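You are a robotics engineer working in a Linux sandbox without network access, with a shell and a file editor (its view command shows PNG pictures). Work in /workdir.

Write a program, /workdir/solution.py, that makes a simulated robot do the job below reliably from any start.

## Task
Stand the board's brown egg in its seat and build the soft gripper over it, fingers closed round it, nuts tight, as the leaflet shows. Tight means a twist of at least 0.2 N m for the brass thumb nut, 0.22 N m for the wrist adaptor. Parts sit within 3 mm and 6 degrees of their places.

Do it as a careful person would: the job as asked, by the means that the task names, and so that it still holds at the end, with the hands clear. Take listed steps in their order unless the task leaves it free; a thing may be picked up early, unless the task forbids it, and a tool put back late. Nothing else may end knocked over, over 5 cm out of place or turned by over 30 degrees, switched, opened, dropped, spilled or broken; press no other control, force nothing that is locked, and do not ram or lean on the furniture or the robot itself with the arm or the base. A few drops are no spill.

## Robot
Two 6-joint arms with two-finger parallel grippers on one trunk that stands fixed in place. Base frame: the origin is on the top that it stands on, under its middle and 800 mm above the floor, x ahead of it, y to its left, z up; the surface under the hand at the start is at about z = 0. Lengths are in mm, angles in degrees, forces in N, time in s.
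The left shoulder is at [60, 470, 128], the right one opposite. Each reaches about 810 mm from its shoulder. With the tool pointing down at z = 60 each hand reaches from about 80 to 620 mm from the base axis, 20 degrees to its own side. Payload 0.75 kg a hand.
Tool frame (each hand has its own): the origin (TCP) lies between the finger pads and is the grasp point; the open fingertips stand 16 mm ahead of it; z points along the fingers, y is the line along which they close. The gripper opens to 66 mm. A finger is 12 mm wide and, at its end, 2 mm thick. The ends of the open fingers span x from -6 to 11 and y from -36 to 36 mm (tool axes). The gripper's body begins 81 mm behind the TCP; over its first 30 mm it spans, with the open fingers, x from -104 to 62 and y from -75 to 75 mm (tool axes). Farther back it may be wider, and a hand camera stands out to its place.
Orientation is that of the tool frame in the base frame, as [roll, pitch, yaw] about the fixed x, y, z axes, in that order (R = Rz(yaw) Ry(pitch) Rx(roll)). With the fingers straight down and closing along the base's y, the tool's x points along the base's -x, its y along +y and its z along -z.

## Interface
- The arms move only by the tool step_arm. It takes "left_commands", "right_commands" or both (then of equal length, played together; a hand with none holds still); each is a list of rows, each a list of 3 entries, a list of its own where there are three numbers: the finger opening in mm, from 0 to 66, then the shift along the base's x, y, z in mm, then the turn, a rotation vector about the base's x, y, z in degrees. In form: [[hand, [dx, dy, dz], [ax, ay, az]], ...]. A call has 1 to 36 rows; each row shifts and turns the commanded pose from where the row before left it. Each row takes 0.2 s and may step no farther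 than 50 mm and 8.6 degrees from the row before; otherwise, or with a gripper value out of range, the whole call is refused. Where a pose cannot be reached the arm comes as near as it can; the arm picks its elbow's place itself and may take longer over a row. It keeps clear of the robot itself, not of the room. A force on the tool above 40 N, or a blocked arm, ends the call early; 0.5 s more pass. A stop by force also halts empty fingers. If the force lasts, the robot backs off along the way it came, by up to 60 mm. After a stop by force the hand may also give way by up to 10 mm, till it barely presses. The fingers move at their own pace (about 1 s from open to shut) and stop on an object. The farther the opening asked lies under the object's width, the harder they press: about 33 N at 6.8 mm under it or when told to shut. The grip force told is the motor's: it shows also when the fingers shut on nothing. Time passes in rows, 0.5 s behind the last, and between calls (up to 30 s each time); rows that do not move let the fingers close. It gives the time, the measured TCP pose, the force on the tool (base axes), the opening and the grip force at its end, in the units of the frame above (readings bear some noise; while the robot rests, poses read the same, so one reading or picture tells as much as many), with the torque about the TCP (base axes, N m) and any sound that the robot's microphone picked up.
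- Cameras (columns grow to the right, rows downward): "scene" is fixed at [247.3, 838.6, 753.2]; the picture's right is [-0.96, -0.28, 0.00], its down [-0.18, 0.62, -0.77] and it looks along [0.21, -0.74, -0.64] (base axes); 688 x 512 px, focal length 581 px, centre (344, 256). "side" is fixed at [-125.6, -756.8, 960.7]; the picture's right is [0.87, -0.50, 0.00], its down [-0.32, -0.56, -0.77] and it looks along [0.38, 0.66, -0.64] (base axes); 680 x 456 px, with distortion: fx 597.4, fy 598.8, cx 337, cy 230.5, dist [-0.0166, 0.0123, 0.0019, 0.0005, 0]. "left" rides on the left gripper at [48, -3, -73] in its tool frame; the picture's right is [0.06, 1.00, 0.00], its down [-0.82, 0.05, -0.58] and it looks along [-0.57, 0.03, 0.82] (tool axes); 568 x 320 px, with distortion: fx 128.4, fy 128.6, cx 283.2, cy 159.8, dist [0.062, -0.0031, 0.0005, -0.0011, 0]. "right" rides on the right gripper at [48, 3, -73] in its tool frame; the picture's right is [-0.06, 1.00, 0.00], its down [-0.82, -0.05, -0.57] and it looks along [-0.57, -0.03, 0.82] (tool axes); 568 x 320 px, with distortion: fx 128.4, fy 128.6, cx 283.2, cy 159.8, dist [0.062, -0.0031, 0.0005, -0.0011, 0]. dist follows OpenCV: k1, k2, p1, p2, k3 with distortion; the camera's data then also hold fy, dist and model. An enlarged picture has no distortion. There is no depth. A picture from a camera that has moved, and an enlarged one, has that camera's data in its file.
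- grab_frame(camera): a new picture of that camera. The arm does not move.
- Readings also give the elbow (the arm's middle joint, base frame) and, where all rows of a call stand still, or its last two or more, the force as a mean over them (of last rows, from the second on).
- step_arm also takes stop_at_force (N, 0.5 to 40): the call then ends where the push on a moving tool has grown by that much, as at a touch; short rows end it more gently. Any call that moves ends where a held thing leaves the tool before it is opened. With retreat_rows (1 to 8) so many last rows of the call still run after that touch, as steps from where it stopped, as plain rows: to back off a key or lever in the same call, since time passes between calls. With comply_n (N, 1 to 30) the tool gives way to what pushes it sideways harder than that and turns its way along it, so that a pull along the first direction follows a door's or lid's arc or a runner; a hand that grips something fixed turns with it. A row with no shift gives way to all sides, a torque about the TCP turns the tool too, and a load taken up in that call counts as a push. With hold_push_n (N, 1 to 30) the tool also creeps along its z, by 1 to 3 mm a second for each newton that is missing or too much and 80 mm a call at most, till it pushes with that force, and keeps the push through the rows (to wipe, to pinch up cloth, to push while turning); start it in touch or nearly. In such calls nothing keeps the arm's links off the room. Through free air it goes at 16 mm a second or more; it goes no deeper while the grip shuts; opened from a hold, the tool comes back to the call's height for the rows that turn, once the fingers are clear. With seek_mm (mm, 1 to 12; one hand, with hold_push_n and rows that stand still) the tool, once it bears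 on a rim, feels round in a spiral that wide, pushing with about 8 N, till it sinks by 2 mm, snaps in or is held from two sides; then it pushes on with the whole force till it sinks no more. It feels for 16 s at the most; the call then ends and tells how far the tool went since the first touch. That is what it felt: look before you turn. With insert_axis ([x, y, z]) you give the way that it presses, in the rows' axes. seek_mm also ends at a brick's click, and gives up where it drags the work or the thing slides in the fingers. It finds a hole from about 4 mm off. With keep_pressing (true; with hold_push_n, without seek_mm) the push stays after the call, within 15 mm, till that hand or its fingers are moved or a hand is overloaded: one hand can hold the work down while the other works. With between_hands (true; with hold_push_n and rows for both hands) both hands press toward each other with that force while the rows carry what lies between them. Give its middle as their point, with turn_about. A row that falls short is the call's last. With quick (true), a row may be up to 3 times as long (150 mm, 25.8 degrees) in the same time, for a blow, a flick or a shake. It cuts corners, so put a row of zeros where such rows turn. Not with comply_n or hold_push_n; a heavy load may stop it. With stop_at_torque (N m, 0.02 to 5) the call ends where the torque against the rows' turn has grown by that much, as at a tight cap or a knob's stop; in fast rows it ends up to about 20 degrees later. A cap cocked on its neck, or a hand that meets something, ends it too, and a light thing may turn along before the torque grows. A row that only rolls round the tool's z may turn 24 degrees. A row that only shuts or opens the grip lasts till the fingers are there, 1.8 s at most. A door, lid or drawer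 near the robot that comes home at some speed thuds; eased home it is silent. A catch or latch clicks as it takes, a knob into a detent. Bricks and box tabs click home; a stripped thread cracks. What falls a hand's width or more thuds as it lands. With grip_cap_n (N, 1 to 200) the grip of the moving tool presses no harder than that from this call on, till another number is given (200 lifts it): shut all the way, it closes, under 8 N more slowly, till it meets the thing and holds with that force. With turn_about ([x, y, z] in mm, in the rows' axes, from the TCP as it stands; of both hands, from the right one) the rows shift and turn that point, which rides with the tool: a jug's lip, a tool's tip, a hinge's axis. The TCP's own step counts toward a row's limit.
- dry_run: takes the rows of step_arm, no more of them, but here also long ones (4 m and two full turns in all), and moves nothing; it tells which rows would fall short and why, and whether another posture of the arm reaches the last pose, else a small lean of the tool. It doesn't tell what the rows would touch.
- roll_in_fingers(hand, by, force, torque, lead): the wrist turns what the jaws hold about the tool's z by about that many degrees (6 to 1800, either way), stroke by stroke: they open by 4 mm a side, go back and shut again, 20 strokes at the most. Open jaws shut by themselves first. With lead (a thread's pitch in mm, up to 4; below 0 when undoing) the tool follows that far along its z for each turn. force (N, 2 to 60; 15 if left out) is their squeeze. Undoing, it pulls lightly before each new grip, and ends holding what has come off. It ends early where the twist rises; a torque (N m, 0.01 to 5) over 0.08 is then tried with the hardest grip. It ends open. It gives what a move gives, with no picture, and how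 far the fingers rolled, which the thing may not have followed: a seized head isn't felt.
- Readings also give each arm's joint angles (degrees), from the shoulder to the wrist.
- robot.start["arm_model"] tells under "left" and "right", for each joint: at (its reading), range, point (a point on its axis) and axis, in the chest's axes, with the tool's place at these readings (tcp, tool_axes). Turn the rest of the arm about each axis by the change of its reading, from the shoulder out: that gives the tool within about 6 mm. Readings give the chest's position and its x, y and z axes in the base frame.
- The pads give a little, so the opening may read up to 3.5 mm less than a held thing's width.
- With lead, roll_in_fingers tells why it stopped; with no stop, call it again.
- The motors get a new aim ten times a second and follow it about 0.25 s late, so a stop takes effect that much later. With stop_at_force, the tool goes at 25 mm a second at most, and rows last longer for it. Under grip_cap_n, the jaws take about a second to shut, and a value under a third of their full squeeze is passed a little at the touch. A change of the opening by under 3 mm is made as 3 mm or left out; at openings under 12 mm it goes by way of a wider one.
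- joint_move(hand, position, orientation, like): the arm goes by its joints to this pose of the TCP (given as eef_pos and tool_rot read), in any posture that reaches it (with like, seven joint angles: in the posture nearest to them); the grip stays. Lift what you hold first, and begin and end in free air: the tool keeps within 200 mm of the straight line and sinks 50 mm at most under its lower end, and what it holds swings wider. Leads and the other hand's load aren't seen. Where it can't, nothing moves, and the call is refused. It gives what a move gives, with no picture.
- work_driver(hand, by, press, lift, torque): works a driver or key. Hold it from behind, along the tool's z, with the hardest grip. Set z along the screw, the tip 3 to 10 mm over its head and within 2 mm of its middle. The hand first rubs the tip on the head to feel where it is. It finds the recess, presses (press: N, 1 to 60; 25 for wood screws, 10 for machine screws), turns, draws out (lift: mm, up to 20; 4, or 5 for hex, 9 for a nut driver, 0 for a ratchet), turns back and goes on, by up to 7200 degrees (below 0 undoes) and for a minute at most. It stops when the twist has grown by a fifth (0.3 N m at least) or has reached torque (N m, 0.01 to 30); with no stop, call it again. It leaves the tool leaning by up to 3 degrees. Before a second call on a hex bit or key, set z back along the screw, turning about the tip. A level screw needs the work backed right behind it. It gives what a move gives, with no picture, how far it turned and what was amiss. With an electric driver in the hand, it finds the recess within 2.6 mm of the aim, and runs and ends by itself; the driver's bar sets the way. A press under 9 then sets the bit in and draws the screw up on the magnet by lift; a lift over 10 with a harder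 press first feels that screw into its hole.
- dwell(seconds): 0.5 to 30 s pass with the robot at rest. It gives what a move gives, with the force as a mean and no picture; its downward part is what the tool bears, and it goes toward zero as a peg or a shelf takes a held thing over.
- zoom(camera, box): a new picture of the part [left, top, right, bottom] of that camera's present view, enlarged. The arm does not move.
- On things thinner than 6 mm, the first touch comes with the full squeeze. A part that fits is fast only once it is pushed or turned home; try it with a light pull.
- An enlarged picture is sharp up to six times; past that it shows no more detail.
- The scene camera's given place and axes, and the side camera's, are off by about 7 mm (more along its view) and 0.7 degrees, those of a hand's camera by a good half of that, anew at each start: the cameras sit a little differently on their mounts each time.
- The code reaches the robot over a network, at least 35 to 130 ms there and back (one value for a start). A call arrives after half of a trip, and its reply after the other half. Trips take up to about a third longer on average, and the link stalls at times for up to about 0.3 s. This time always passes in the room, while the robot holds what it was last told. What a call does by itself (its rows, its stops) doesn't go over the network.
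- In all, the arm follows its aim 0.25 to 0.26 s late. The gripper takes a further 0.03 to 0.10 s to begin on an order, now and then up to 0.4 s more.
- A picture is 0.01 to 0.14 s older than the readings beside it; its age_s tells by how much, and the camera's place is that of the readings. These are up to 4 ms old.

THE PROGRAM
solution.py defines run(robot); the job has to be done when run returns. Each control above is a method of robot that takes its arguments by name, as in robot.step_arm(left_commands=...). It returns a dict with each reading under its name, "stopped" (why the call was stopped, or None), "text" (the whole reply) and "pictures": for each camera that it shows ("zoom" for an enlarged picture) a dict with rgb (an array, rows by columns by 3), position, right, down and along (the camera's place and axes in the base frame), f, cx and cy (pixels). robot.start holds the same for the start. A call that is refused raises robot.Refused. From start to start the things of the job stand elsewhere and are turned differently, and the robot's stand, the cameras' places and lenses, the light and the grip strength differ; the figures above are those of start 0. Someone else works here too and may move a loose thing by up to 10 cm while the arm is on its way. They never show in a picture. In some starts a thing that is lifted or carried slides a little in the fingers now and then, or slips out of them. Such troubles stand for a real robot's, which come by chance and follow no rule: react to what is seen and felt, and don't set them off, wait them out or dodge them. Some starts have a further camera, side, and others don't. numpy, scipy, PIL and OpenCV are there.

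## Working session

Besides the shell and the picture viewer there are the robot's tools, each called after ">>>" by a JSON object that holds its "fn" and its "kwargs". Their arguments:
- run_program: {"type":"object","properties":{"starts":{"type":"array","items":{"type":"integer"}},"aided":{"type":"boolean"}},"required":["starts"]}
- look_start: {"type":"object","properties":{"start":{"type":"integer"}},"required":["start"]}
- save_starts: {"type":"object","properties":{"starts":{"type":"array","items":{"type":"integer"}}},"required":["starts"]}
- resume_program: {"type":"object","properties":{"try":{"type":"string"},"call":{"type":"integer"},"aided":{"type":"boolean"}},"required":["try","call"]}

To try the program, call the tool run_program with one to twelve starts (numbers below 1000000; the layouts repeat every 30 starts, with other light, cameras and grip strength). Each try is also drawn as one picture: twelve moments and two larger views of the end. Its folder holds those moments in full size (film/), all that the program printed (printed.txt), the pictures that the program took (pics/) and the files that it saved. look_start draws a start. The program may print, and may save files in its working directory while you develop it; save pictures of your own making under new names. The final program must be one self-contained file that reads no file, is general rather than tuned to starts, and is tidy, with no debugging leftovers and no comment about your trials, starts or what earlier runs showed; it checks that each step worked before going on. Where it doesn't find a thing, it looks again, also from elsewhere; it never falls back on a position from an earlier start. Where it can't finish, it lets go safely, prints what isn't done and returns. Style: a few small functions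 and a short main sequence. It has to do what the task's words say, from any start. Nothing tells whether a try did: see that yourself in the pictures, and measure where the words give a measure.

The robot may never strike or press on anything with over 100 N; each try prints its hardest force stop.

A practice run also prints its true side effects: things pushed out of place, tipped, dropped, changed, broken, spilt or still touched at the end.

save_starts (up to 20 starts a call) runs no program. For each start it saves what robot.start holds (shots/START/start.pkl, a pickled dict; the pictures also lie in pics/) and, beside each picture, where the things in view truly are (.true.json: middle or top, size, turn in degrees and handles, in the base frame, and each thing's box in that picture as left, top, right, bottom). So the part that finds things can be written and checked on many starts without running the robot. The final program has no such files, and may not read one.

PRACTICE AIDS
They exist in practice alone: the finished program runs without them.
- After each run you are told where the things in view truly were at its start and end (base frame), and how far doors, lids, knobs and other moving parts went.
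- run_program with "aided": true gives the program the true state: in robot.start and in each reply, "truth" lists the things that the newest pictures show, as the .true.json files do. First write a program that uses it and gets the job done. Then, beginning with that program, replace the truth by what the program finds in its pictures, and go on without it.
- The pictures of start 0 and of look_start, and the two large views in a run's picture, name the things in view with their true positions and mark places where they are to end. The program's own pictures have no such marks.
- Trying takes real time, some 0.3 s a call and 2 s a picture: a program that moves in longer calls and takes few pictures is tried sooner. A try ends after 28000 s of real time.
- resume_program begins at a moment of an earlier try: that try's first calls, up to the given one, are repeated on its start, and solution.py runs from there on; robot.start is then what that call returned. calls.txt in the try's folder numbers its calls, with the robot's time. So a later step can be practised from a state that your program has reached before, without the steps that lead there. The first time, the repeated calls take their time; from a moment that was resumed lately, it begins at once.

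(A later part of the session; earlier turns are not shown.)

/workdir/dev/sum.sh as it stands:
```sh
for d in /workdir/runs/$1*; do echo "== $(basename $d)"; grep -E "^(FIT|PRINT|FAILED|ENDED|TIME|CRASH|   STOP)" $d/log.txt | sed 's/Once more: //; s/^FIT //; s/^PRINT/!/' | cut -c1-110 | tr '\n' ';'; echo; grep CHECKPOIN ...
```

>>> {"fn": "run_program", "kwargs": {"starts": [133,136,137,138,139,140,141,142,143,144,146,147], "aided": true}}

```text
start 133: the program ran to its end; ended at 2035 s after 1749 calls; force stops 0; side effects: none; picture: runs/050_start133/film.png
truly, at the start (base frame, mm): egg seat middle [254.0, 108.0, 37.0], turned -78.0 degrees; test egg middle [203.0, 427.0, 20.0], turned -49.0 degrees; gripper palm middle [496.0, 506.0, 52.0], turned -103.0 degrees; bellows finger middle [457.0, 106.0, 109.0], turned 0.0 degrees; seal ring middle [192.0, 326.0, 5.0], turned 79.0 degrees; bellows finger middle [457.0, 50.0, 109.0], turned 0.0 degrees; seal ring middle [305.0, 117.0, 28.0], turned -177.0 degrees; bellows finger middle [457.0, -6.0, 109.0], turned 0.0 degrees; seal ring middle [490.0, -64.0, 11.0], turned 114.0 degrees; air manifold middle [397.0, -7.0, 29.0], turned 94.0 degrees; brass thumb nut middle [306.0, 448.0, 30.0], turned 107.0 degrees; brass thumb nut middle [339.0, 384.0, 30.0], turned 124.0 degrees; brass thumb nut middle [273.0, 247.0, 30.0], turned 83.0 degrees; wrist adaptor middle [215.0, -29.0, 21.0], turned 86.0 degrees; inlet coupling middle [365.0, 561.0, 21.0], turned 75.0 degrees; left soft finger tip middle [305.0, -504.0, 108.0], turned to -0.0 degrees (shut 0.0, open 40.0)
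truly, at the end (base frame, mm): egg seat middle [358.0, 243.0, 49.0], turned -35.0 degrees; test egg middle [359.0, 244.0, 83.0], turned 40.0 degrees; gripper palm middle [371.0, 243.0, 203.0], turned -91.0 degrees; bellows finger middle [322.0, 244.0, 146.0], turned 179.0 degrees; seal ring middle [318.0, 243.0, 204.0], turned -100.0 degrees; bellows finger middle [377.0, 275.0, 146.0], turned 60.0 degrees; seal ring middle [379.0, 277.0, 203.0], turned -175.0 degrees; bellows finger middle [377.0, 208.0, 146.0], turned -61.0 degrees; seal ring middle [379.0, 205.0, 203.0], turned -117.0 degrees; air manifold middle [363.0, 235.0, 219.0], turned 29.0 degrees; brass thumb nut middle [428.0, 243.0, 190.0], turned 172.0 degrees; brass thumb nut middle [324.0, 304.0, 190.0], turned 164.0 degrees; brass thumb nut middle [323.0, 183.0, 190.0], turned -45.0 degrees; wrist adaptor middle [215.0, -29.0, 21.0], turned 86.0 degrees; inlet coupling middle [365.0, 559.0, 21.0], turned 75.0 degrees; left soft finger tip middle [305.0, -504.0, 108.0], turned to -0.0 degrees (shut 0.0, open 40.0)
truly, parts that move: left soft finger tip turns from 0 (shut) to 40 (open) degrees: -0 at the start, -0 to -0 on the way, -0 at the end; left soft finger upper link turns from 0 (shut) to 40 (open) degrees: -0.1 at the start, -0.1 to -0.1 on the way, -0.1 at the end; right soft finger tip turns from 0 (shut) to 40 (open) degrees: -0 at the start, -0 to -0 on the way, -0 at the end

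start 136: the program ran to its end; ended at 2649 s after 2195 calls; force stops 1, the hardest at 43 N; side effects: none; picture: runs/050_start136/film.png
truly, at the start (base frame, mm): egg seat middle [258.0, 254.0, 37.0], turned 134.0 degrees; test egg middle [217.0, 111.0, 51.0], turned -9.0 degrees; gripper palm middle [398.0, 250.0, 52.0], turned -90.0 degrees; bellows finger middle [407.0, -94.0, 109.0], turned 0.0 degrees; seal ring middle [463.0, -95.0, 23.0], turned -53.0 degrees; bellows finger middle [407.0, -150.0, 109.0], turned 0.0 degrees; seal ring middle [154.0, -240.0, 7.0], turned 41.0 degrees; bellows finger middle [407.0, -206.0, 109.0], turned 0.0 degrees; seal ring middle [357.0, -219.0, 28.0], turned -179.0 degrees; air manifold middle [212.0, -110.0, 29.0], turned -5.0 degrees; brass thumb nut middle [196.0, 343.0, 30.0], turned -177.0 degrees; brass thumb nut middle [445.0, 94.0, 30.0], turned -130.0 degrees; brass thumb nut middle [430.0, -24.0, 30.0], turned -4.0 degrees; wrist adaptor middle [254.0, -203.0, 45.0], turned -31.0 degrees; inlet coupling middle [379.0, 348.0, 31.0], turned -110.0 degrees; trial stand middle [326.0, 50.0, 110.0], turned -90.0 degrees
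truly, at the end (base frame, mm): egg seat middle [295.0, 32.0, 49.0], turned 121.0 degrees; test egg middle [295.0, 32.0, 83.0], turned -175.0 degrees; gripper palm middle [307.0, 28.0, 203.0], turned -106.0 degrees; bellows finger middle [304.0, -5.0, 146.0], turned -75.0 degrees; seal ring middle [323.0, 59.0, 203.0], turned 95.0 degrees; bellows finger middle [321.0, 57.0, 146.0], turned 43.0 degrees; bellows finger middle [258.0, 42.0, 146.0], turned 166.0 degrees; seal ring middle [304.0, -8.0, 203.0], turned -71.0 degrees; air manifold middle [297.0, 21.0, 214.0], turned 14.0 degrees; brass thumb nut middle [362.0, 13.0, 190.0], turned -91.0 degrees; brass thumb nut middle [277.0, 99.0, 190.0], turned -162.0 degrees; brass thumb nut middle [245.0, -17.0, 190.0], turned 0.0 degrees; wrist adaptor middle [295.0, 31.0, 242.0], turned -174.0 degrees; inlet coupling middle [295.0, 31.0, 266.0], turned -159.0 degrees; left soft finger tip middle [255.0, -704.0, 108.0], turned to -0.0 degrees (shut 0.0, open 40.0); air pump switch middle [417.0, -672.0, 97.0], slid to 0.0 (shut 0.0, open 16.0)
truly, parts that move: left soft finger tip turns from 0 (shut) to 40 (open) degrees: -0 at the start, -0 to -0 on the way, -0 at the end; egg box lid turns from 0 (shut) to 150 (open) degrees: -0 at the start, -0 to -0 on the way, -0 at the end; air pump switch slides from 0 (shut) to 16 (open) mm: 0 at the start, 0 to 0 on the way, 0 at the end

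start 137: the program ran to its end; ended at 1554 s after 1307 calls; force stops 0; side effects: none; picture: runs/050_start137/film.png
truly, at the start (base frame, mm): egg seat middle [248.0, 134.0, 37.0], turned -22.0 degrees; test egg middle [556.0, 67.0, 33.0], turned 107.0 degrees; gripper palm middle [496.0, 280.0, 52.0], turned -64.0 degrees; bellows finger middle [457.0, -144.0, 109.0], turned 0.0 degrees; seal ring middle [312.0, -235.0, 28.0], turned 68.0 degrees; bellows finger middle [457.0, -200.0, 109.0], turned 0.0 degrees; seal ring middle [260.0, -32.0, 28.0], turned -77.0 degrees; bellows finger middle [456.0, -256.0, 109.0], turned 0.0 degrees; seal ring middle [225.0, -203.0, 5.0], turned 24.0 degrees; air manifold middle [333.0, -317.0, 23.0], turned -23.0 degrees; brass thumb nut middle [261.0, 63.0, 30.0], turned -54.0 degrees; brass thumb nut middle [269.0, -73.0, 30.0], turned -40.0 degrees; brass thumb nut middle [377.0, 261.0, 30.0], turned 0.0 degrees; wrist adaptor middle [501.0, -48.0, 45.0], turned 30.0 degrees; inlet coupling middle [358.0, 200.0, 30.0], turned -66.0 degrees; trial stand middle [376.0, 0.0, 110.0], turned -90.0 degrees
truly, at the end (base frame, mm): egg seat middle [377.0, 6.0, 49.0], turned -69.0 degrees; test egg middle [377.0, 9.0, 83.0], turned 47.0 degrees; gripper palm middle [390.0, 6.0, 203.0], turned -89.0 degrees; bellows finger middle [468.0, -138.0, 109.0], turned 0.0 degrees; seal ring middle [323.0, -228.0, 28.0], turned 68.0 degrees; bellows finger middle [468.0, -194.0, 109.0], turned 0.0 degrees; seal ring middle [272.0, -25.0, 28.0], turned -77.0 degrees; bellows finger middle [471.0, -250.0, 109.0], turned -180.0 degrees; seal ring middle [225.0, -203.0, 5.0], turned 24.0 degrees; air manifold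 middle [340.0, -319.0, 21.0], turned -32.0 degrees; brass thumb nut middle [340.0, 66.0, 190.0], turned -41.0 degrees; brass thumb nut middle [342.0, -55.0, 190.0], turned -98.0 degrees; brass thumb nut middle [446.0, 7.0, 190.0], turned -104.0 degrees; wrist adaptor middle [513.0, -42.0, 45.0], turned 30.0 degrees; inlet coupling middle [372.0, 207.0, 30.0], turned -66.0 degrees; small brown mushroom middle [325.0, 474.0, 21.0], turned -50.0 degrees
truly, parts that move: left soft finger tip turns from 0 (shut) to 40 (open) degrees: -0 at the start, -0 to -0 on the way, -0 at the end

start 138: the program ran to its end; ended at 1635 s after 1466 calls; force stops 0; side effects: none; picture: runs/050_start138/film.png
truly, at the start (base frame, mm): egg seat middle [221.0, 14.0, 18.0], turned 94.0 degrees; test egg middle [280.0, 308.0, 53.0], turned -90.0 degrees; gripper palm middle [448.0, 250.0, 52.0], turned -90.0 degrees; bellows finger middle [457.0, -94.0, 109.0], turned 0.0 degrees; seal ring middle [406.0, -232.0, 28.0], turned 168.0 degrees; bellows finger middle [457.0, -150.0, 109.0], turned 0.0 degrees; seal ring middle [482.0, 14.0, 28.0], turned -171.0 degrees; bellows finger middle [457.0, -206.0, 109.0], turned 0.0 degrees; seal ring middle [446.0, -264.0, 12.0], turned 171.0 degrees; air manifold middle [280.0, -115.0, 29.0], turned -90.0 degrees; brass thumb nut middle [312.0, 246.0, 30.0], turned -4.0 degrees; brass thumb nut middle [443.0, 359.0, 25.0], turned -157.0 degrees; brass thumb nut middle [259.0, 197.0, 30.0], turned 111.0 degrees; wrist adaptor middle [345.0, -225.0, 45.0], turned 41.0 degrees; inlet coupling middle [341.0, 324.0, 31.0], turned 127.0 degrees; trial stand middle [376.0, 50.0, 110.0], turned -90.0 degrees
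truly, at the end (base frame, mm): egg seat middle [367.0, 34.0, 49.0], turned -110.0 degrees; test egg middle [367.0, 34.0, 83.0], turned -88.0 degrees; gripper palm middle [380.0, 33.0, 203.0], turned -91.0 degrees; bellows finger middle [454.0, 130.0, 37.0], turned 30.0 degrees; seal ring middle [410.0, -246.0, 28.0], turned 168.0 degrees; bellows finger middle [410.0, 164.0, 37.0], turned 67.0 degrees; seal ring middle [486.0, 0.0, 28.0], turned -171.0 degrees; bellows finger middle [331.0, 33.0, 146.0], turned 179.0 degrees; seal ring middle [447.0, -270.0, 12.0], turned 175.0 degrees; air manifold middle [284.0, -129.0, 29.0], turned -90.0 degrees; brass thumb nut middle [332.0, 95.0, 190.0], turned -20.0 degrees; brass thumb nut middle [331.0, -26.0, 190.0], turned 60.0 degrees; brass thumb nut middle [437.0, 33.0, 190.0], turned 155.0 degrees; wrist adaptor middle [349.0, -239.0, 45.0], turned 41.0 degrees; inlet coupling middle [343.0, 308.0, 30.0], turned -146.0 degrees; egg middle [300.0, 402.0, 34.0], turned -167.0 degrees
truly, parts that move: left soft finger tip turns from 0 (shut) to 40 (open) degrees: -0 at the start, -0 to -0 on the way, -0 at the end

start 139: the program ran to its end; ended at 1807 s after 1643 calls; force stops 0; side effects: none; picture: runs/050_start139/film.png
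truly, at the start (base frame, mm): egg seat middle [489.0, 38.0, 37.0], turned 2.0 degrees; test egg middle [280.0, 208.0, 53.0], turned -90.0 degrees; gripper palm middle [468.0, 190.0, 52.0], turned 34.0 degrees; bellows finger middle [457.0, -194.0, 109.0], turned 0.0 degrees; seal ring middle [257.0, -161.0, 28.0], turned -40.0 degrees; bellows finger middle [457.0, -250.0, 109.0], turned 0.0 degrees; seal ring middle [255.0, -37.0, 28.0], turned -141.0 degrees; bellows finger middle [457.0, -306.0, 109.0], turned 0.0 degrees; seal ring middle [502.0, -93.0, 28.0], turned -103.0 degrees; air manifold middle [271.0, -261.0, 29.0], turned -154.0 degrees; brass thumb nut middle [252.0, 49.0, 30.0], turned -58.0 degrees; brass thumb nut middle [340.0, 174.0, 30.0], turned 71.0 degrees; brass thumb nut middle [252.0, -90.0, 30.0], turned -40.0 degrees; wrist adaptor middle [484.0, -390.0, 26.0], turned 0.0 degrees; inlet coupling middle [343.0, 216.0, 31.0], turned -130.0 degrees; trial stand middle [376.0, -50.0, 110.0], turned -90.0 degrees
truly, at the end (base frame, mm): egg seat middle [365.0, -37.0, 49.0], turned 34.0 degrees; test egg middle [364.0, -38.0, 83.0], turned -136.0 degrees; gripper palm middle [358.0, -25.0, 203.0], turned 29.0 degrees; bellows finger middle [460.0, -296.0, 109.0], turned -2.0 degrees; seal ring middle [261.0, -149.0, 28.0], turned -40.0 degrees; bellows finger middle [383.0, -5.0, 146.0], turned 59.0 degrees; seal ring middle [260.0, -25.0, 28.0], turned -142.0 degrees; bellows finger middle [328.0, -36.0, 146.0], turned 179.0 degrees; seal ring middle [506.0, -82.0, 28.0], turned -104.0 degrees; air manifold middle [275.0, -249.0, 29.0], turned -154.0 degrees; brass thumb nut middle [329.0, -97.0, 190.0], turned -48.0 degrees; brass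 thumb nut middle [332.0, 25.0, 190.0], turned 95.0 degrees; brass thumb nut middle [435.0, -38.0, 190.0], turned -29.0 degrees; wrist adaptor middle [484.0, -390.0, 26.0], turned 0.0 degrees; inlet coupling middle [346.0, 229.0, 30.0], turned 145.0 degrees; small brown mushroom middle [328.0, 548.0, 20.0], turned 109.0 degrees

start 140: the program ran to its end; ended at 3337 s after 2875 calls; force stops 0; side effects: none; picture: runs/050_start140/film.png
truly, at the start (base frame, mm): egg seat middle [169.0, 80.0, 18.0], turned -85.0 degrees; test egg middle [230.0, 258.0, 53.0], turned -90.0 degrees; gripper palm middle [444.0, 184.0, 52.0], turned 162.0 degrees; bellows finger middle [407.0, -144.0, 109.0], turned 0.0 degrees; seal ring middle [263.0, 213.0, 28.0], turned -9.0 degrees; bellows finger middle [407.0, -200.0, 109.0], turned 0.0 degrees; seal ring middle [296.0, -187.0, 28.0], turned 56.0 degrees; bellows finger middle [406.0, -256.0, 109.0], turned 0.0 degrees; seal ring middle [227.0, 20.0, 28.0], turned -53.0 degrees; air manifold middle [230.0, -165.0, 29.0], turned -90.0 degrees; brass thumb nut middle [203.0, 143.0, 30.0], turned -73.0 degrees; brass thumb nut middle [346.0, 311.0, 25.0], turned 56.0 degrees; brass thumb nut middle [445.0, 5.0, 30.0], turned -15.0 degrees; wrist adaptor middle [325.0, -340.0, 26.0], turned -3.0 degrees; inlet coupling middle [257.0, 150.0, 30.0], turned -69.0 degrees; trial stand middle [326.0, 0.0, 110.0], turned -90.0 degrees
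truly, at the end (base frame, mm): egg seat middle [322.0, 0.0, 49.0], turned 103.0 degrees; test egg middle [321.0, -1.0, 83.0], turned -78.0 degrees; gripper palm middle [316.0, -11.0, 203.0], turned 150.0 degrees; bellows finger middle [340.0, -32.0, 146.0], turned -60.0 degrees; seal ring middle [282.0, 0.0, 203.0], turned -57.0 degrees; bellows finger middle [340.0, 32.0, 146.0], turned 60.0 degrees; seal ring middle [342.0, 35.0, 203.0], turned 112.0 degrees; bellows finger middle [285.0, 0.0, 146.0], turned 179.0 degrees; seal ring middle [342.0, -35.0, 203.0], turned 21.0 degrees; air manifold middle [312.0, -1.0, 214.0], turned -91.0 degrees; brass thumb nut middle [286.0, 60.0, 190.0], turned -29.0 degrees; brass thumb nut middle [392.0, 0.0, 190.0], turned -98.0 degrees; brass thumb nut middle [287.0, -61.0, 190.0], turned 15.0 degrees; wrist adaptor middle [322.0, 0.0, 243.0], turned 103.0 degrees; inlet coupling middle [322.0, 0.0, 266.0], turned 99.0 degrees; white mushroom middle [342.0, 505.0, 18.0], turned -132.0 degrees

start 141: the program ran to its end; ended at 2817 s after 2451 calls; force stops 0; side effects: none; picture: runs/050_start141/film.png
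truly, at the start (base frame, mm): egg seat middle [367.0, 96.0, 37.0], turned 101.0 degrees; test egg middle [280.0, 208.0, 53.0], turned -90.0 degrees; gripper palm middle [507.0, 181.0, 52.0], turned -126.0 degrees; bellows finger middle [457.0, -194.0, 109.0], turned 0.0 degrees; seal ring middle [253.0, 20.0, 28.0], turned -167.0 degrees; bellows finger middle [456.0, -250.0, 109.0], turned 0.0 degrees; seal ring middle [484.0, -100.0, 28.0], turned 54.0 degrees; bellows finger middle [456.0, -306.0, 109.0], turned 0.0 degrees; seal ring middle [269.0, -76.0, 28.0], turned -103.0 degrees; air manifold middle [270.0, -203.0, 29.0], turned 166.0 degrees; brass thumb nut middle [329.0, 194.0, 30.0], turned -81.0 degrees; brass thumb nut middle [484.0, -6.0, 30.0], turned 51.0 degrees; brass thumb nut middle [504.0, 46.0, 30.0], turned 145.0 degrees; wrist adaptor middle [274.0, -323.0, 45.0], turned -52.0 degrees; inlet coupling middle [252.0, 122.0, 31.0], turned -102.0 degrees; trial stand middle [376.0, -50.0, 110.0], turned -90.0 degrees
truly, at the end (base frame, mm): egg seat middle [366.0, -54.0, 49.0], turned 101.0 degrees; test egg middle [367.0, -54.0, 83.0], turned -119.0 degrees; gripper palm middle [360.0, -66.0, 203.0], turned 148.0 degrees; bellows finger middle [383.0, -88.0, 146.0], turned -62.0 degrees; seal ring middle [326.0, -53.0, 203.0], turned -117.0 degrees; bellows finger middle [386.0, -24.0, 146.0], turned 58.0 degrees; seal ring middle [385.0, -91.0, 203.0], turned -10.0 degrees; bellows finger middle [329.0, -53.0, 146.0], turned 177.0 degrees; seal ring middle [388.0, -21.0, 203.0], turned -60.0 degrees; air manifold middle [372.0, -47.0, 214.0], turned 146.0 degrees; brass thumb nut middle [436.0, -57.0, 190.0], turned -157.0 degrees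; brass thumb nut middle [329.0, -113.0, 190.0], turned 46.0 degrees; brass thumb nut middle [333.0, 8.0, 190.0], turned 113.0 degrees; wrist adaptor middle [367.0, -55.0, 243.0], turned -6.0 degrees; inlet coupling middle [367.0, -55.0, 266.0], turned 111.0 degrees; small brown mushroom middle [328.0, 548.0, 20.0], turned 109.0 degrees

start 142: the program ran to its end; ended at 2585 s after 2138 calls; force stops 0; side effects: none; picture: runs/050_start142/film.png
truly, at the start (base frame, mm): egg seat middle [503.0, -33.0, 37.0], turned 92.0 degrees; test egg middle [251.0, -9.0, 51.0], turned -162.0 degrees; gripper palm middle [477.0, 202.0, 52.0], turned -85.0 degrees; bellows finger middle [457.0, -194.0, 109.0], turned 0.0 degrees; seal ring middle [280.0, -146.0, 28.0], turned -171.0 degrees; bellows finger middle [457.0, -250.0, 109.0], turned 0.0 degrees; seal ring middle [498.0, -266.0, 28.0], turned 51.0 degrees; bellows finger middle [457.0, -306.0, 109.0], turned 0.0 degrees; seal ring middle [518.0, -304.0, 21.0], turned 84.0 degrees; air manifold middle [280.0, -215.0, 29.0], turned -90.0 degrees; brass thumb nut middle [307.0, 117.0, 30.0], turned 8.0 degrees; brass thumb nut middle [492.0, 33.0, 30.0], turned 173.0 degrees; brass thumb nut middle [203.0, 67.0, 8.0], turned -23.0 degrees; wrist adaptor middle [384.0, -271.0, 45.0], turned -11.0 degrees; inlet coupling middle [190.0, 225.0, 7.0], turned -130.0 degrees; white mushroom middle [392.0, 455.0, 18.0], turned -132.0 degrees
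truly, at the end (base frame, mm): egg seat middle [372.0, -40.0, 49.0], turned 46.0 degrees; test egg middle [372.0, -40.0, 83.0], turned -130.0 degrees; gripper palm middle [384.0, -39.0, 203.0], turned -92.0 degrees; bellows finger middle [388.0, -72.0, 146.0], turned -62.0 degrees; seal ring middle [331.0, -36.0, 203.0], turned 134.0 degrees; bellows finger middle [391.0, -8.0, 146.0], turned 58.0 degrees; seal ring middle [393.0, -5.0, 203.0], turned -33.0 degrees; bellows finger middle [334.0, -37.0, 146.0], turned 178.0 degrees; seal ring middle [389.0, -75.0, 203.0], turned 149.0 degrees; air manifold middle [361.0, -38.0, 214.0], turned -94.0 degrees; brass thumb nut middle [442.0, -42.0, 190.0], turned 37.0 degrees; brass thumb nut middle [339.0, 23.0, 190.0], turned 142.0 degrees; brass thumb nut middle [335.0, -98.0, 190.0], turned 83.0 degrees; wrist adaptor middle [371.0, -39.0, 242.0], turned -37.0 degrees; inlet coupling middle [371.0, -39.0, 266.0], turned -71.0 degrees; brown mushroom middle [371.0, -509.0, 24.0], turned -91.0 degrees

start 143: the program ran to its end; ended at 708 s after 612 calls; force stops 0; side effects: none; picture: runs/050_start143/film.png
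truly, at the start (base frame, mm): egg seat middle [422.0, 97.0, 37.0], turned 173.0 degrees; test egg middle [280.0, 208.0, 53.0], turned -90.0 degrees; gripper palm middle [462.0, 214.0, 52.0], turned 170.0 degrees; bellows finger middle [457.0, -194.0, 109.0], turned 0.0 degrees; seal ring middle [344.0, 104.0, 28.0], turned -44.0 degrees; bellows finger middle [456.0, -250.0, 109.0], turned 0.0 degrees; seal ring middle [493.0, -370.0, 10.0], turned 120.0 degrees; bellows finger middle [456.0, -306.0, 109.0], turned 0.0 degrees; seal ring middle [476.0, 52.0, 28.0], turned 166.0 degrees; air manifold middle [338.0, -220.0, 29.0], turned -54.0 degrees; brass thumb nut middle [347.0, 210.0, 30.0], turned -90.0 degrees; brass thumb nut middle [499.0, -34.0, 30.0], turned -96.0 degrees; brass thumb nut middle [270.0, -52.0, 30.0], turned -98.0 degrees; wrist adaptor middle [517.0, -100.0, 42.0], turned 106.0 degrees; inlet coupling middle [471.0, 5.0, 31.0], turned -11.0 degrees; small brown mushroom middle [325.0, 424.0, 21.0], turned -50.0 degrees
truly, at the end (base frame, mm): egg seat middle [365.0, -50.0, 49.0], turned -172.0 degrees; test egg middle [365.0, -50.0, 83.0], turned -138.0 degrees; gripper palm middle [359.0, -62.0, 203.0], turned 149.0 degrees; bellows finger middle [460.0, -193.0, 109.0], turned 0.0 degrees; seal ring middle [347.0, 105.0, 28.0], turned -44.0 degrees; bellows finger middle [460.0, -249.0, 109.0], turned 0.0 degrees; seal ring middle [493.0, -370.0, 10.0], turned 120.0 degrees; bellows finger middle [460.0, -305.0, 109.0], turned 0.0 degrees; seal ring middle [479.0, 53.0, 28.0], turned 166.0 degrees; air manifold middle [342.0, -219.0, 29.0], turned -54.0 degrees; brass thumb nut middle [350.0, 211.0, 30.0], turned -90.0 degrees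; brass thumb nut middle [502.0, -33.0, 30.0], turned -96.0 degrees; brass thumb nut middle [435.0, -51.0, 190.0], turned -58.0 degrees; wrist adaptor middle [521.0, -99.0, 42.0], turned 104.0 degrees; inlet coupling middle [475.0, 3.0, 30.0], turned -73.0 degrees; small brown mushroom middle [328.0, 548.0, 20.0], turned 109.0 degrees

start 144: the program ran to its end; ended at 2777 s after 2384 calls; force stops 0; side effects: none; picture: runs/050_start144/film.png
truly, at the start (base frame, mm): egg seat middle [280.0, 175.0, 37.0], turned -90.0 degrees; test egg middle [280.0, 308.0, 53.0], turned -90.0 degrees; gripper palm middle [470.0, 228.0, 52.0], turned 94.0 degrees; bellows finger middle [457.0, -94.0, 109.0], turned 0.0 degrees; seal ring middle [496.0, -191.0, 28.0], turned -147.0 degrees; bellows finger middle [457.0, -150.0, 109.0], turned 0.0 degrees; seal ring middle [412.0, -174.0, 28.0], turned -117.0 degrees; bellows finger middle [457.0, -206.0, 109.0], turned 0.0 degrees; seal ring middle [365.0, -240.0, 28.0], turned -53.0 degrees; air manifold middle [280.0, -115.0, 29.0], turned -90.0 degrees; brass thumb nut middle [190.0, 70.0, 8.0], turned -33.0 degrees; brass thumb nut middle [363.0, 299.0, 30.0], turned -107.0 degrees; brass thumb nut middle [411.0, -114.0, 30.0], turned -178.0 degrees; wrist adaptor middle [260.0, -236.0, 45.0], turned 62.0 degrees; inlet coupling middle [192.0, 17.0, 7.0], turned 87.0 degrees; trial stand middle [376.0, 50.0, 110.0], turned -90.0 degrees
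truly, at the end (base frame, mm): egg seat middle [359.0, 45.0, 49.0], turned 49.0 degrees; test egg middle [359.0, 45.0, 83.0], turned -87.0 degrees; gripper palm middle [352.0, 55.0, 203.0], turned 32.0 degrees; bellows finger middle [378.0, 14.0, 146.0], turned -58.0 degrees; bellows finger middle [377.0, 77.0, 146.0], turned 62.0 degrees; seal ring middle [379.0, 81.0, 203.0], turned -38.0 degrees; bellows finger middle [322.0, 43.0, 146.0], turned -178.0 degrees; air manifold middle [363.0, 53.0, 214.0], turned 151.0 degrees; brass thumb nut middle [326.0, -17.0, 190.0], turned 174.0 degrees; brass thumb nut middle [428.0, 48.0, 190.0], turned -90.0 degrees; brass thumb nut middle [321.0, 104.0, 190.0], turned -134.0 degrees; wrist adaptor middle [359.0, 44.0, 243.0], turned 143.0 degrees; inlet coupling middle [359.0, 44.0, 266.0], turned -7.0 degrees; left soft finger tip middle [305.0, -704.0, 108.0], turned to -0.0 degrees (shut 0.0, open 40.0); left soft finger upper link middle [305.0, -703.0, 85.0], turned to -0.1 degrees (shut 0.0, open 40.0); egg middle [299.0, 405.0, 34.0], turned -167.0 degrees
truly, parts that move: left soft finger tip turns from 0 (shut) to 40 (open) degrees: -0 at the start, -0 to -0 on the way, -0 at the end; left soft finger upper link turns from 0 (shut) to 40 (open) degrees: -0.1 at the start, -0.1 to -0.1 on the way, -0.1 at the end

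start 146: the program ran to its end; ended at 745 s after 653 calls; force stops 0; side effects: none; picture: runs/050_start146/film.png
truly, at the start (base frame, mm): egg seat middle [333.0, 137.0, 37.0], turned -103.0 degrees; test egg middle [280.0, 208.0, 53.0], turned -90.0 degrees; gripper palm middle [448.0, 150.0, 52.0], turned -90.0 degrees; bellows finger middle [457.0, -194.0, 109.0], turned 0.0 degrees; seal ring middle [513.0, -307.0, 21.0], turned 90.0 degrees; bellows finger middle [457.0, -250.0, 109.0], turned 0.0 degrees; seal ring middle [498.0, -104.0, 28.0], turned -129.0 degrees; bellows finger middle [457.0, -306.0, 109.0], turned 0.0 degrees; seal ring middle [232.0, -138.0, 7.0], turned 75.0 degrees; air manifold middle [378.0, -212.0, 29.0], turned 167.0 degrees; brass thumb nut middle [347.0, 210.0, 30.0], turned -90.0 degrees; brass thumb nut middle [342.0, 81.0, 30.0], turned 25.0 degrees; brass thumb nut middle [248.0, 15.0, 30.0], turned 114.0 degrees; wrist adaptor middle [250.0, -338.0, 45.0], turned -4.0 degrees; inlet coupling middle [250.0, 108.0, 30.0], turned -159.0 degrees; trial stand middle [376.0, -50.0, 110.0], turned -90.0 degrees
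truly, at the end (base frame, mm): egg seat middle [373.0, -56.0, 49.0], turned -131.0 degrees; test egg middle [373.0, -56.0, 83.0], turned -131.0 degrees; gripper palm middle [385.0, -56.0, 203.0], turned -89.0 degrees; bellows finger middle [457.0, -193.0, 109.0], turned 0.0 degrees; seal ring middle [513.0, -306.0, 21.0], turned 90.0 degrees; bellows finger middle [457.0, -249.0, 109.0], turned 0.0 degrees; seal ring middle [498.0, -103.0, 28.0], turned -129.0 degrees; bellows finger middle [457.0, -305.0, 109.0], turned 0.0 degrees; seal ring middle [232.0, -138.0, 7.0], turned 75.0 degrees; air manifold middle [378.0, -211.0, 29.0], turned 167.0 degrees; brass thumb nut middle [365.0, 134.0, 30.0], turned -87.0 degrees; brass thumb nut middle [372.0, 101.0, 36.0], turned -179.0 degrees; brass thumb nut middle [443.0, -55.0, 194.0], turned 112.0 degrees; wrist adaptor middle [250.0, -337.0, 45.0], turned -4.0 degrees; inlet coupling middle [250.0, 109.0, 30.0], turned -159.0 degrees; small brown mushroom middle [328.0, 548.0, 20.0], turned 109.0 degrees

start 147: the program ran to its end; ended at 1493 s after 1283 calls; force stops 0; side effects: none; picture: runs/050_start147/film.png
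truly, at the start (base frame, mm): egg seat middle [202.0, 247.0, 37.0], turned 148.0 degrees; test egg middle [514.0, 130.0, 33.0], turned 46.0 degrees; gripper palm middle [412.0, 287.0, 52.0], turned -14.0 degrees; bellows finger middle [407.0, -94.0, 109.0], turned 0.0 degrees; seal ring middle [463.0, 80.0, 19.0], turned -22.0 degrees; bellows finger middle [407.0, -150.0, 109.0], turned 0.0 degrees; seal ring middle [320.0, -123.0, 28.0], turned -90.0 degrees; bellows finger middle [407.0, -206.0, 109.0], turned 0.0 degrees; seal ring middle [467.0, -200.0, 21.0], turned -90.0 degrees; air manifold middle [230.0, -115.0, 29.0], turned -90.0 degrees; brass thumb nut middle [267.0, 335.0, 30.0], turned 136.0 degrees; brass thumb nut middle [156.0, 78.0, 8.0], turned -170.0 degrees; brass thumb nut middle [323.0, -69.0, 30.0], turned -167.0 degrees; wrist adaptor middle [163.0, -6.0, 21.0], turned 92.0 degrees; inlet coupling middle [292.0, 221.0, 30.0], turned 116.0 degrees; trial stand middle [326.0, 50.0, 110.0], turned -90.0 degrees
truly, at the end (base frame, mm): egg seat middle [316.0, 34.0, 49.0], turned 158.0 degrees; test egg middle [315.0, 36.0, 83.0], turned 105.0 degrees; gripper palm middle [329.0, 33.0, 203.0], turned -95.0 degrees; bellows finger middle [406.0, -102.0, 109.0], turned 0.0 degrees; seal ring middle [466.0, 77.0, 19.0], turned -22.0 degrees; bellows finger middle [270.0, -239.0, 37.0], turned 149.0 degrees; seal ring middle [319.0, -132.0, 28.0], turned -90.0 degrees; bellows finger middle [280.0, 37.0, 146.0], turned 175.0 degrees; seal ring middle [467.0, -204.0, 21.0], turned -90.0 degrees; air manifold middle [229.0, -124.0, 29.0], turned -90.0 degrees; brass thumb nut middle [385.0, 28.0, 190.0], turned -155.0 degrees; brass thumb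 nut middle [276.0, -23.0, 190.0], turned -126.0 degrees; brass thumb nut middle [286.0, 98.0, 190.0], turned -159.0 degrees; wrist adaptor middle [163.0, -6.0, 21.0], turned 92.0 degrees; inlet coupling middle [291.0, 212.0, 30.0], turned 116.0 degrees; left soft finger tip middle [255.0, -704.0, 108.0], turned to -0.0 degrees (shut 0.0, open 40.0)
truly, parts that move: left soft finger tip turns from 0 (shut) to 40 (open) degrees: -0 at the start, -0 to -0 on the way, -0 at the end; egg box lid turns from 0 (shut) to 150 (open) degrees: -0 at the start, -0 to -0 on the way, -0 at the end
```

```bash
cd /workdir; sh dev/sum.sh 050 | cut -c1-1100; grep -h "MEASURE\|cage\|settled\|TIP\|JOB DONE\|RIGHTED" runs/050_start*/log.txt | cut -c1-150
```

```text
== 050_start133
seat 1;egg 1;! 145 the egg is not where it was.;   STOP 224 stopped in row 1 (left hand): the held thing left the tool; the commanded pose is now the measured;! 224 the left hand met something.;palm 1;nut 1;nut 2;nut 3;finger 1;finger 2;finger 3;ring 1;ring 2;! 1269 the ring has slipped.;ring 3;manifold 1;! 1608 the manifold does not sit right.;! 1654 the manifold does not sit right.;! 1700 the manifold does not sit right.;! 1746 the manifold does not sit right.;FAILED the manifold is not fitted;ENDED the manifold is not fitted;
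CHECKPOINT 1746 t 2028 wall 4351 cpu 262 {'step_arm': [1193, 3324, 2016], 'grab_frame': [175, 151, 0], 'zoom': [378, 401, 0]}
== 050_start136
seat 1;egg 1;palm 1;nut 1;nut 2;nut 3;   STOP 660 stopped in row 19 (left hand): the force on the tool passed its limit at 43 N (the readings are fr;! 660 the left arm met something.;finger 1;finger 2;! 1093 the finger does not sit right.;finger 3;ring 1;! 1276 the ring is not where it was seen.;ring 2;ring 3;! 1440 the ring is not where it was seen.;! 1578 the ring does not sit right.;manifold 1;adaptor 1;coupling 1;
CHECKPOINT 2192 t 2643 wall 5506 cpu 350 {'step_arm': [1476, 4072, 2568], 'grab_frame': [228, 190, 0], 'zoom': [483, 497, 0], 'dwell': [5, 171, 63]}
== 050_start137
seat 1;egg 1;palm 1;nut 1;   STOP 315 stopped in row 7 (right hand): the held thing left the tool; the commanded pose is now the measure;! 315 the right arm met something.;nut 2;nut 3;finger 1;! 1263 the finger does not go into its slot.;CRASH Traceback (most recent call last):;
CHECKPOINT 1277 t 1528 wall 3501 cpu 170 {'step_arm': [934, 2721, 1515], 'grab_frame': [82, 91, 0], 'zoom': [261, 322, 0]}
== 050_start138
seat 1;egg 1;palm 1;nut 1;! 418 the hand does not get round the nut.;nut 2;nut 3;finger 1;finger 2;! 1264 the finger does not sit right.;! 1273 the finger is not where it was seen.;! 1413 the right arm has no free way.;! 1423 the right arm has no free way.;FAILED the finger is not fitted;ENDED the finger is not fitted;   STOP 1424 stopped in row 31 (right hand): the arm was blocked; the commanded pose is now the measured one;! 1424 Not parked yet: the right arm met something.;! 1434 Not parked yet: the right arm has no free way.;! 1444 Not parked yet: the right arm has no free way.;! 1454 Not parked yet: the right arm has no free way.;! 1464 Not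 parked yet: the right arm has no free way.;
CHECKPOINT 1423 t 1600 wall 3708 cpu 185 {'step_arm': [1032, 2891, 1587], 'grab_frame': [98, 94, 0], 'zoom': [293, 333, 0]}
== 050_start139
seat 1;egg 1;palm 1;nut 1;nut 2;nut 3;finger 1;finger 2;finger 3;! 1585 the finger does not go into its slot.;CRASH Traceback (most recent call last):;
CHECKPOINT 1600 t 1761 wall 3990 cpu 200 {'step_arm': [1174, 3098, 1749], 'grab_frame': [79, 83, 0], 'zoom': [347, 402, 0]}
== 050_start140
seat 1;egg 1;! 159 the left hand met something.;! 198 the egg is not where it was.;palm 1;nut 1;nut 2;nut 3;finger 1;finger 2;finger 3;! 1459 the finger does not sit right.;ring 1;ring 2;! 1577 the ring is not where it was.;! 1587 the ring is not where it was seen.;ring 3;manifold 1;adaptor 1;! 1861 the adaptor is not where it was seen.;coupling 1;! 2160 the coupling does not sit right.;! 2458 the egg still leans.;! 2641 the left arm has no free way.;! 2689 the left arm has no free way.;TIME UP;
CHECKPOINT 2843 t 3301 wall 6718 cpu 385 {'step_arm': [2049, 4930, 3188], 'grab_frame': [238, 232, 0], 'zoom': [548, 582, 0], 'dwell': [8, 372, 101]}
== 050_start141
seat 1;egg 1;palm 1;nut 1;nut 2;nut 3;finger 1;finger 2;finger 3;ring 1;ring 2;ring 3;manifold 1;adaptor 1;coupling 1;! 1980 the egg still leans.;! 2182 the egg still leans.;! 2386 the egg still leans.;
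CHECKPOINT 2447 t 2806 wall 5828 cpu 298 {'step_arm': [1717, 4265, 2631], 'grab_frame': [228, 175, 0], 'zoom': [489, 461, 0], 'dwell': [13, 443, 163]}
== 050_start142
seat 1;egg 1;palm 1;nut 1;nut 2;nut 3;finger 1;finger 2;finger 3;ring 1;ring 2;ring 3;manifold 1;adaptor 1;coupling 1;
CHECKPOINT 2135 t 2578 wall 5301 cpu 304 {'step_arm': [1570, 4128, 2543], 'grab_frame': [154, 132, 0], 'zoom': [409, 421, 0], 'dwell': [2, 98, 25]}
== 050_start143
seat 1;egg 1;palm 1;nut 1;nut 2;   STOP 535 stopped in row 5 (right hand): the arm was blocked; the commanded pose is now the measured one;! 535 the right arm met something.;! 545 the right arm has no free way.;   STOP 554 stopped in row 3 (right hand): the arm was blocked; the commanded pose is now the measured one;! 554 the right arm met something.;! 564 the right arm has no free way.;FAILED the nut is not fitted;ENDED the nut is not fitted;! 570 Not parked yet: the right arm has no free way.;! 580 Not parked yet: the right arm has no free way.;! 590 Not parked yet: the right arm has no free way.;! 600 Not parked yet: the right arm has no free way.;! 610 Not parked yet: the right arm has no free way.;
CHECKPOINT 564 t 681 wall 1858 cpu 103 {'step_arm': [403, 1360, 671], 'grab_frame': [48, 57, 0], 'zoom': [113, 143, 0]}
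== 050_start144
seat 1;egg 1;palm 1;nut 1;nut 2;nut 3;! 843 the hand does not get round the nut.;finger 1;finger 2;finger 3;ring 1;ring 2;ring 3;manifold 1;adaptor 1;coupling 1;! 2370 the egg still leans.;
CHECKPOINT 2381 t 2771 wall 5810 cpu 310 {'step_arm': [1726, 4446, 2709], 'grab_frame': [173, 151, 0], 'zoom': [478, 500, 0], 'dwell': [4, 190, 50]}
== 050_start146
seat 1;egg 1;palm 1;nut 1;! 443 the stand has moved.;! 457 the nut is not where it was seen.;! 472 the nut is not where it was.;! 621 the nut does not go home.;FAILED the nut is not fitted;ENDED the nut is not fitted;
CHECKPOINT 621 t 716 wall 2047 cpu 118 {'step_arm': [426, 1485, 705], 'grab_frame': [58, 66, 0], 'zoom': [137, 182, 0]}
== 050_start147
seat 1;egg 1;palm 1;nut 1;nut 2;nut 3;finger 1;finger 2;! 1213 the finger has slipped.;! 1242 the right hand met something.;! 1263 the right hand met something.;! 1280 the finger is not where it was seen.;FAILED the finger is not fitted;ENDED the finger is not fitted;
CHECKPOINT 1280 t 1485 wall 3558 cpu 217 {'step_arm': [927, 2682, 1473], 'grab_frame': [96, 109, 0], 'zoom': [257, 336, 0]}
MEASURE True est 9.9 dir 131 true 12 doubt [0.9 1.4 0.2 2.9 1.6 0. ] pivot [-0.8  0.9 55.5] took 9
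   cage left 31 from 164 lean 95 x -1.0
   settled 1963 [-0.5 -0.3  0.2  0.8  0.  -0.4] w 31.2 true 4
MEASURE True est 5.7 dir 133 true 7 doubt [0.8 0.9 0.2 1.9 1.5 0. ] pivot [-0.  -0.1 55.5] took 16
   cage left 31 from 164 lean 95 x -1.0
   settled 2014 [-0.5 -0.3  0.2 -0.3 -0.4 -0.8] w 31.2 true 4
MEASURE True est 5.3 dir 137 true 6 doubt [0.8 1.  0.2 1.9 1.5 0. ] pivot [ 0.1 -0.1 55.5] took 16
   cage left 28 from 164 lean 90 x -1.0
   settled 2058 [ 0.2  0.3 -0.3 -0.  -0.2  0.1] w 27.9 true 1
MEASURE False est 3.4 dir 159 true 4 doubt [0.8 0.9 0.1 1.9 1.5 0. ] pivot [ 0.1 -0.  55.6] took 15
JOB DONE t 2496
TIP toward 46
   cage left 34 from 164 lean 95 x -1.0
   settled 2115 [-0.6  0.3 -0.5 -0.   0.1 -0.9] w 34.0 true 5
MEASURE True est 4.6 dir 138 true 6 doubt [0.8 1.  0.2 1.9 1.5 0. ] pivot [ 0.1  0.2 55.5] took 23
   cage left 28 from 164 lean 90 x -1.0
   settled 2170 [ 0.6 -0.1 -0.  -0.3 -0.5  0.6] w 27.9 true 3
MEASURE False est 3.8 dir 146 true 4 doubt [0.8 1.  0.2 1.9 1.5 0. ] pivot [ 0.2  0.1 55.5] took 15
RIGHTED t 2643
MEASURE True est 14.6 dir -143 true 14 doubt [0.6 0.7 0.1 1.3 1.1 0. ] pivot [-0.7 -0.6 55.4] took 27
   cage right 28 from -178 lean 65 x -1.0
   settled 2250 [-1.  -1.8  0.1  0.3 -0.6  0.1] w 27.1 true 10
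MEASURE True est 9.5 dir -147 true 9 doubt [0.6 0.9 0.2 1.9 1.1 0. ] pivot [-0.4 -0.2 55.4] took 35
   cage right 28 from -178 lean 65 x -1.0
   settled 2315 [ 0.  -0.2 -0.2 -0.2 -0.  -0. ] w 27.1 true 5
MEASURE True est 8.1 dir -148 true 8 doubt [0.6 0.9 0.2 1.9 1.1 0. ] pivot [-0.1 -0.1 55.5] took 35
   cage right 28 from -178 lean 65 x -1.0
   settled 2383 [ 0.1 -1.4  0.3  0.9  0.1  0.2] w 27.4 true 4
MEASURE True est 7.6 dir -148 true 7 doubt [0.6 0.9 0.2 1.9 1.1 0. ] pivot [-0.2 -0.2 55.5] took 31
   cage right 28 from -178 lean 65 x -1.0
   settled 2451 [-0.2 -0.1 -0.1 -0.6 -0.2 -0.1] w 27.1 true 2
MEASURE True est 6.4 dir -154 true 7 doubt [0.5 0.8 0.1 1.7 1.  0. ] pivot [-0.2 -0.  55.5] took 31
   cage right 28 from -178 lean 65 x -1.0
   settled 2522 [ 0.4 -0.3 -0.4  1.2  0.7  0.2] w 28.1 true 6
MEASURE True est 7.2 dir -142 true 7 doubt [0.7 0.8 0.1 1.5 1.3 0. ] pivot [-0.   0.4 55.5] took 32
   cage left 28 from -178 lean 70 x 1.0
   settled 2595 [ 0.7 -0.5  0.5  0.2  0.8  0.1] w 27.1 true 2
MEASURE True est 7.1 dir -140 true 6 doubt [0.6 0.9 0.2 1.7 1.1 0. ] pivot [-0.3  0.2 55.5] took 31
   cage right 28 from -178 lean 70 x -1.0
   settled 2761 [ 0.4 -0.   0.4  0.3 -0.2 -0.6] w 28.1 true 5
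MEASURE True est 5.6 dir -145 true 6 doubt [0.6 0.7 0.1 1.4 1.2 0. ] pivot [ 0.   0.3 55.6] took 40
   cage left 28 from -178 lean 65 x -1.0
   settled 2832 [ 0.5  0.2 -0.3  0.1  0.   0.1] w 28.1 true 4
MEASURE True est 4.7 dir 164 true 5 doubt [0.7 0.8 0.2 1.5 1.4 0. ] pivot [ 0.5  0.3 55.6] took 9
   cage right 31 from 178 lean 95 x -1.0
   settled 1813 [-0.2 -0.2  0.3 -0.3 -1.   0.2] w 30.8 true 9
MEASURE True est 5.9 dir 54 true 7 doubt [0.6 0.6 0.1 1.1 1.1 0. ] pivot [ 0.5 -0.1 55.4] took 22
   cage left 28 from 58 lean 95 x -1.0
   settled 1868 [ 0.1  0.2  0.1 -0.1 -1.1  0.4] w 27.2 true 3
MEASURE True est 7.7 dir 65 true 8 doubt [0.8 0.7 0.1 1.4 1.5 0. ] pivot [ 0.2 -0.1 55.5] took 16
   cage left 28 from 58 lean 95 x -1.0
   settled 1918 [-0.5  0.5  0.  -0.4 -0.7  0.6] w 27.2 true 4
MEASURE True est 8.2 dir 68 true 9 doubt [0.8 0.7 0.2 1.3 1.5 0. ] pivot [ 0.1  0.4 55.5] took 16
   cage left 28 from 58 lean 95 x -1.0
   settled 1968 [-0.9  0.1  0.3 -0.3 -0.4 -0.3] w 27.2 true 2
MEASURE True est 6.8 dir 59 true 8 doubt [0.8 0.7 0.1 1.3 1.5 0. ] pivot [ 0.3  0.  55.6] took 13
   cage left 28 from 58 lean 90 x -1.0
   settled 2018 [-0.4 -0.2 -0.4 -0.2 -0.4  0.9] w 26.9 true 5
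MEASURE True est 6.8 dir 55 true 7 doubt [0.8 0.7 0.1 1.4 1.5 0. ] pivot [ 0.3 -0.2 55.6] took 15
   cage left 28 from 58 lean 95 x -1.0
   settled 2069 [-0.3 -0.2 -0.2  1.1 -0.3  0.8] w 27.2 true 3
MEASURE True est 6.7 dir 56 true 7 doubt [0.7 0.7 0.1 1.3 1.5 0. ] pivot [ 0.2 -0.  55.5] took 16
   cage left 28 from 58 lean 90 x -1.0
   settled 2118 [ 0.2  0.3  0.1 -0.  -0.8  0.2] w 27.2 true 3
MEASURE True est 6.9 dir 59 true 8 doubt [0.7 0.7 0.1 1.4 1.5 0. ] pivot [ 0.2  0.1 55.6] took 15
   cage left 28 from 58 lean 90 x -1.0
   settled 2170 [ 0.5  0.1 -0.8  0.2 -0.1 -0.3] w 27.2 true 2
MEASURE True est 7.0 dir 54 true 7 doubt [0.7 0.7 0.1 1.3 1.5 0. ] pivot [ 0.1 -0.  55.6] took 14
   cage left 28 from 58 lean 90 x -1.0
   settled 2224 [-0.2 -0.2  0.2  0.1 -0.7  0. ] w 26.9 true 2
MEASURE True est 5.4 dir 47 true 6 doubt [0.7 0.7 0.1 1.4 1.5 0. ] pivot [ 0.2 -0.1 55.8] took 17
   cage left 28 from 58 lean 90 x -1.0
   settled 2274 [ 0.4  0.5 -0.1  0.5 -0.6 -0.3] w 27.2 true 1
MEASURE True est 5.5 dir 45 true 6 doubt [0.7 0.7 0.1 1.3 1.5 0. ] pivot [ 0.2  0.  55.6] took 11
   cage left 28 from 58 lean 85 x -1.0
   settled 2322 [ 0.1  0.3 -0.1  0.9 -0.3 -0.7] w 26.9 true 1
MEASURE True est 5.8 dir 49 true 6 doubt [0.7 0.7 0.1 1.4 1.5 0. ] pivot [ 0.2 -0.2 55.6] took 12
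   cage left 28 from 58 lean 90 x -1.0
   settled 2374 [-1.9 -0.3  0.6 -1.  -0.4 -0.2] w 26.9 true 2
MEASURE True est 5.3 dir 38 true 5 doubt [0.7 0.7 0.1 1.4 1.4 0. ] pivot [ 0.2 -0.1 55.7] took 18
   cage left 28 from 58 lean 90 x -1.0
   settled 2424 [-0.1 -0.3  0.2 -0.4 -0.2  0.1] w 26.9 true 2
MEASURE False est 5.2 dir 36 true 5 doubt [0.7 0.7 0.1 1.4 1.4 0. ] pivot [ 0.2 -0.2 55.7] took 12
JOB DONE t 2806
MEASURE True est 6.1 dir 175 true 6 doubt [0.5 0.7 0.1 1.4 1.  0. ] pivot [ 0.1  0.3 55.4] took 12
   cage right 31 from 178 lean 90 x -1.0
   settled 2048 [-0.4  0.2 -0.4 -0.3 -0.1  0.8] w 31.4 true 3
MEASURE False est 3.9 dir 161 true 5 doubt [0.7 0.5 0.1 0.9 1.3 0. ] pivot [ 0.2  0.1 55.5] took 22
JOB DONE t 2503
TIP toward 8
   cage right 31 from 177 lean 90 x -1.0
   settled 2115 [-0.1 -0.  -0.4  0.3 -0.3  0.2] w 31.1 true 3
MEASURE False est 1.8 dir 144 true 2 doubt [0.7 0.6 0.1 1.1 1.4 0. ] pivot [ 0.  -0.4 55.6] took 14
RIGHTED t 2578
MEASURE True est 12.5 dir -178 true 12 doubt [0.5 0.8 0.1 1.6 1.  0. ] pivot [-0.4 -0.1 55.4] took 14
   cage left 31 from -178 lean 65 x -1.0
   settled 2197 [-0.1 -0.4 -0.3  0.1 -0.3  0.3] w 31.1 true 10
MEASURE True est 9.0 dir -176 true 9 doubt [0.5 0.8 0.1 1.6 1.  0. ] pivot [-0.  -0.1 55.4] took 24
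   cage left 31 from -178 lean 65 x -1.0
   settled 2246 [ 0.4 -0.3 -0.1 -0.6  0.   0.1] w 31.3 true 9
MEASURE True est 9.1 dir 177 true 9 doubt [0.5 0.7 0.1 1.3 1.  0. ] pivot [ 0.2  0.2 55.4] took 22
   cage left 31 from -178 lean 65 x -1.0
   settled 2299 [-0.3  0.1 -0.1 -0.5  0.7 -0.5] w 31.3 true 7
MEASURE True est 8.9 dir 175 true 9 doubt [0.5 0.7 0.1 1.3 1.1 0. ] pivot [-0.   0.1 55.5] took 22
   cage left 28 from -178 lean 70 x -1.0
   settled 2356 [ 0.6  0.5  0.4 -0.6  0.1  0.4] w 28.1 true 3
MEASURE False est 0.4 dir 69 true 0 doubt [0.8 0.8 0.2 1.6 1.5 0. ] pivot [ 0.3 -0.2 55.8] took 5
JOB DONE t 2771
```

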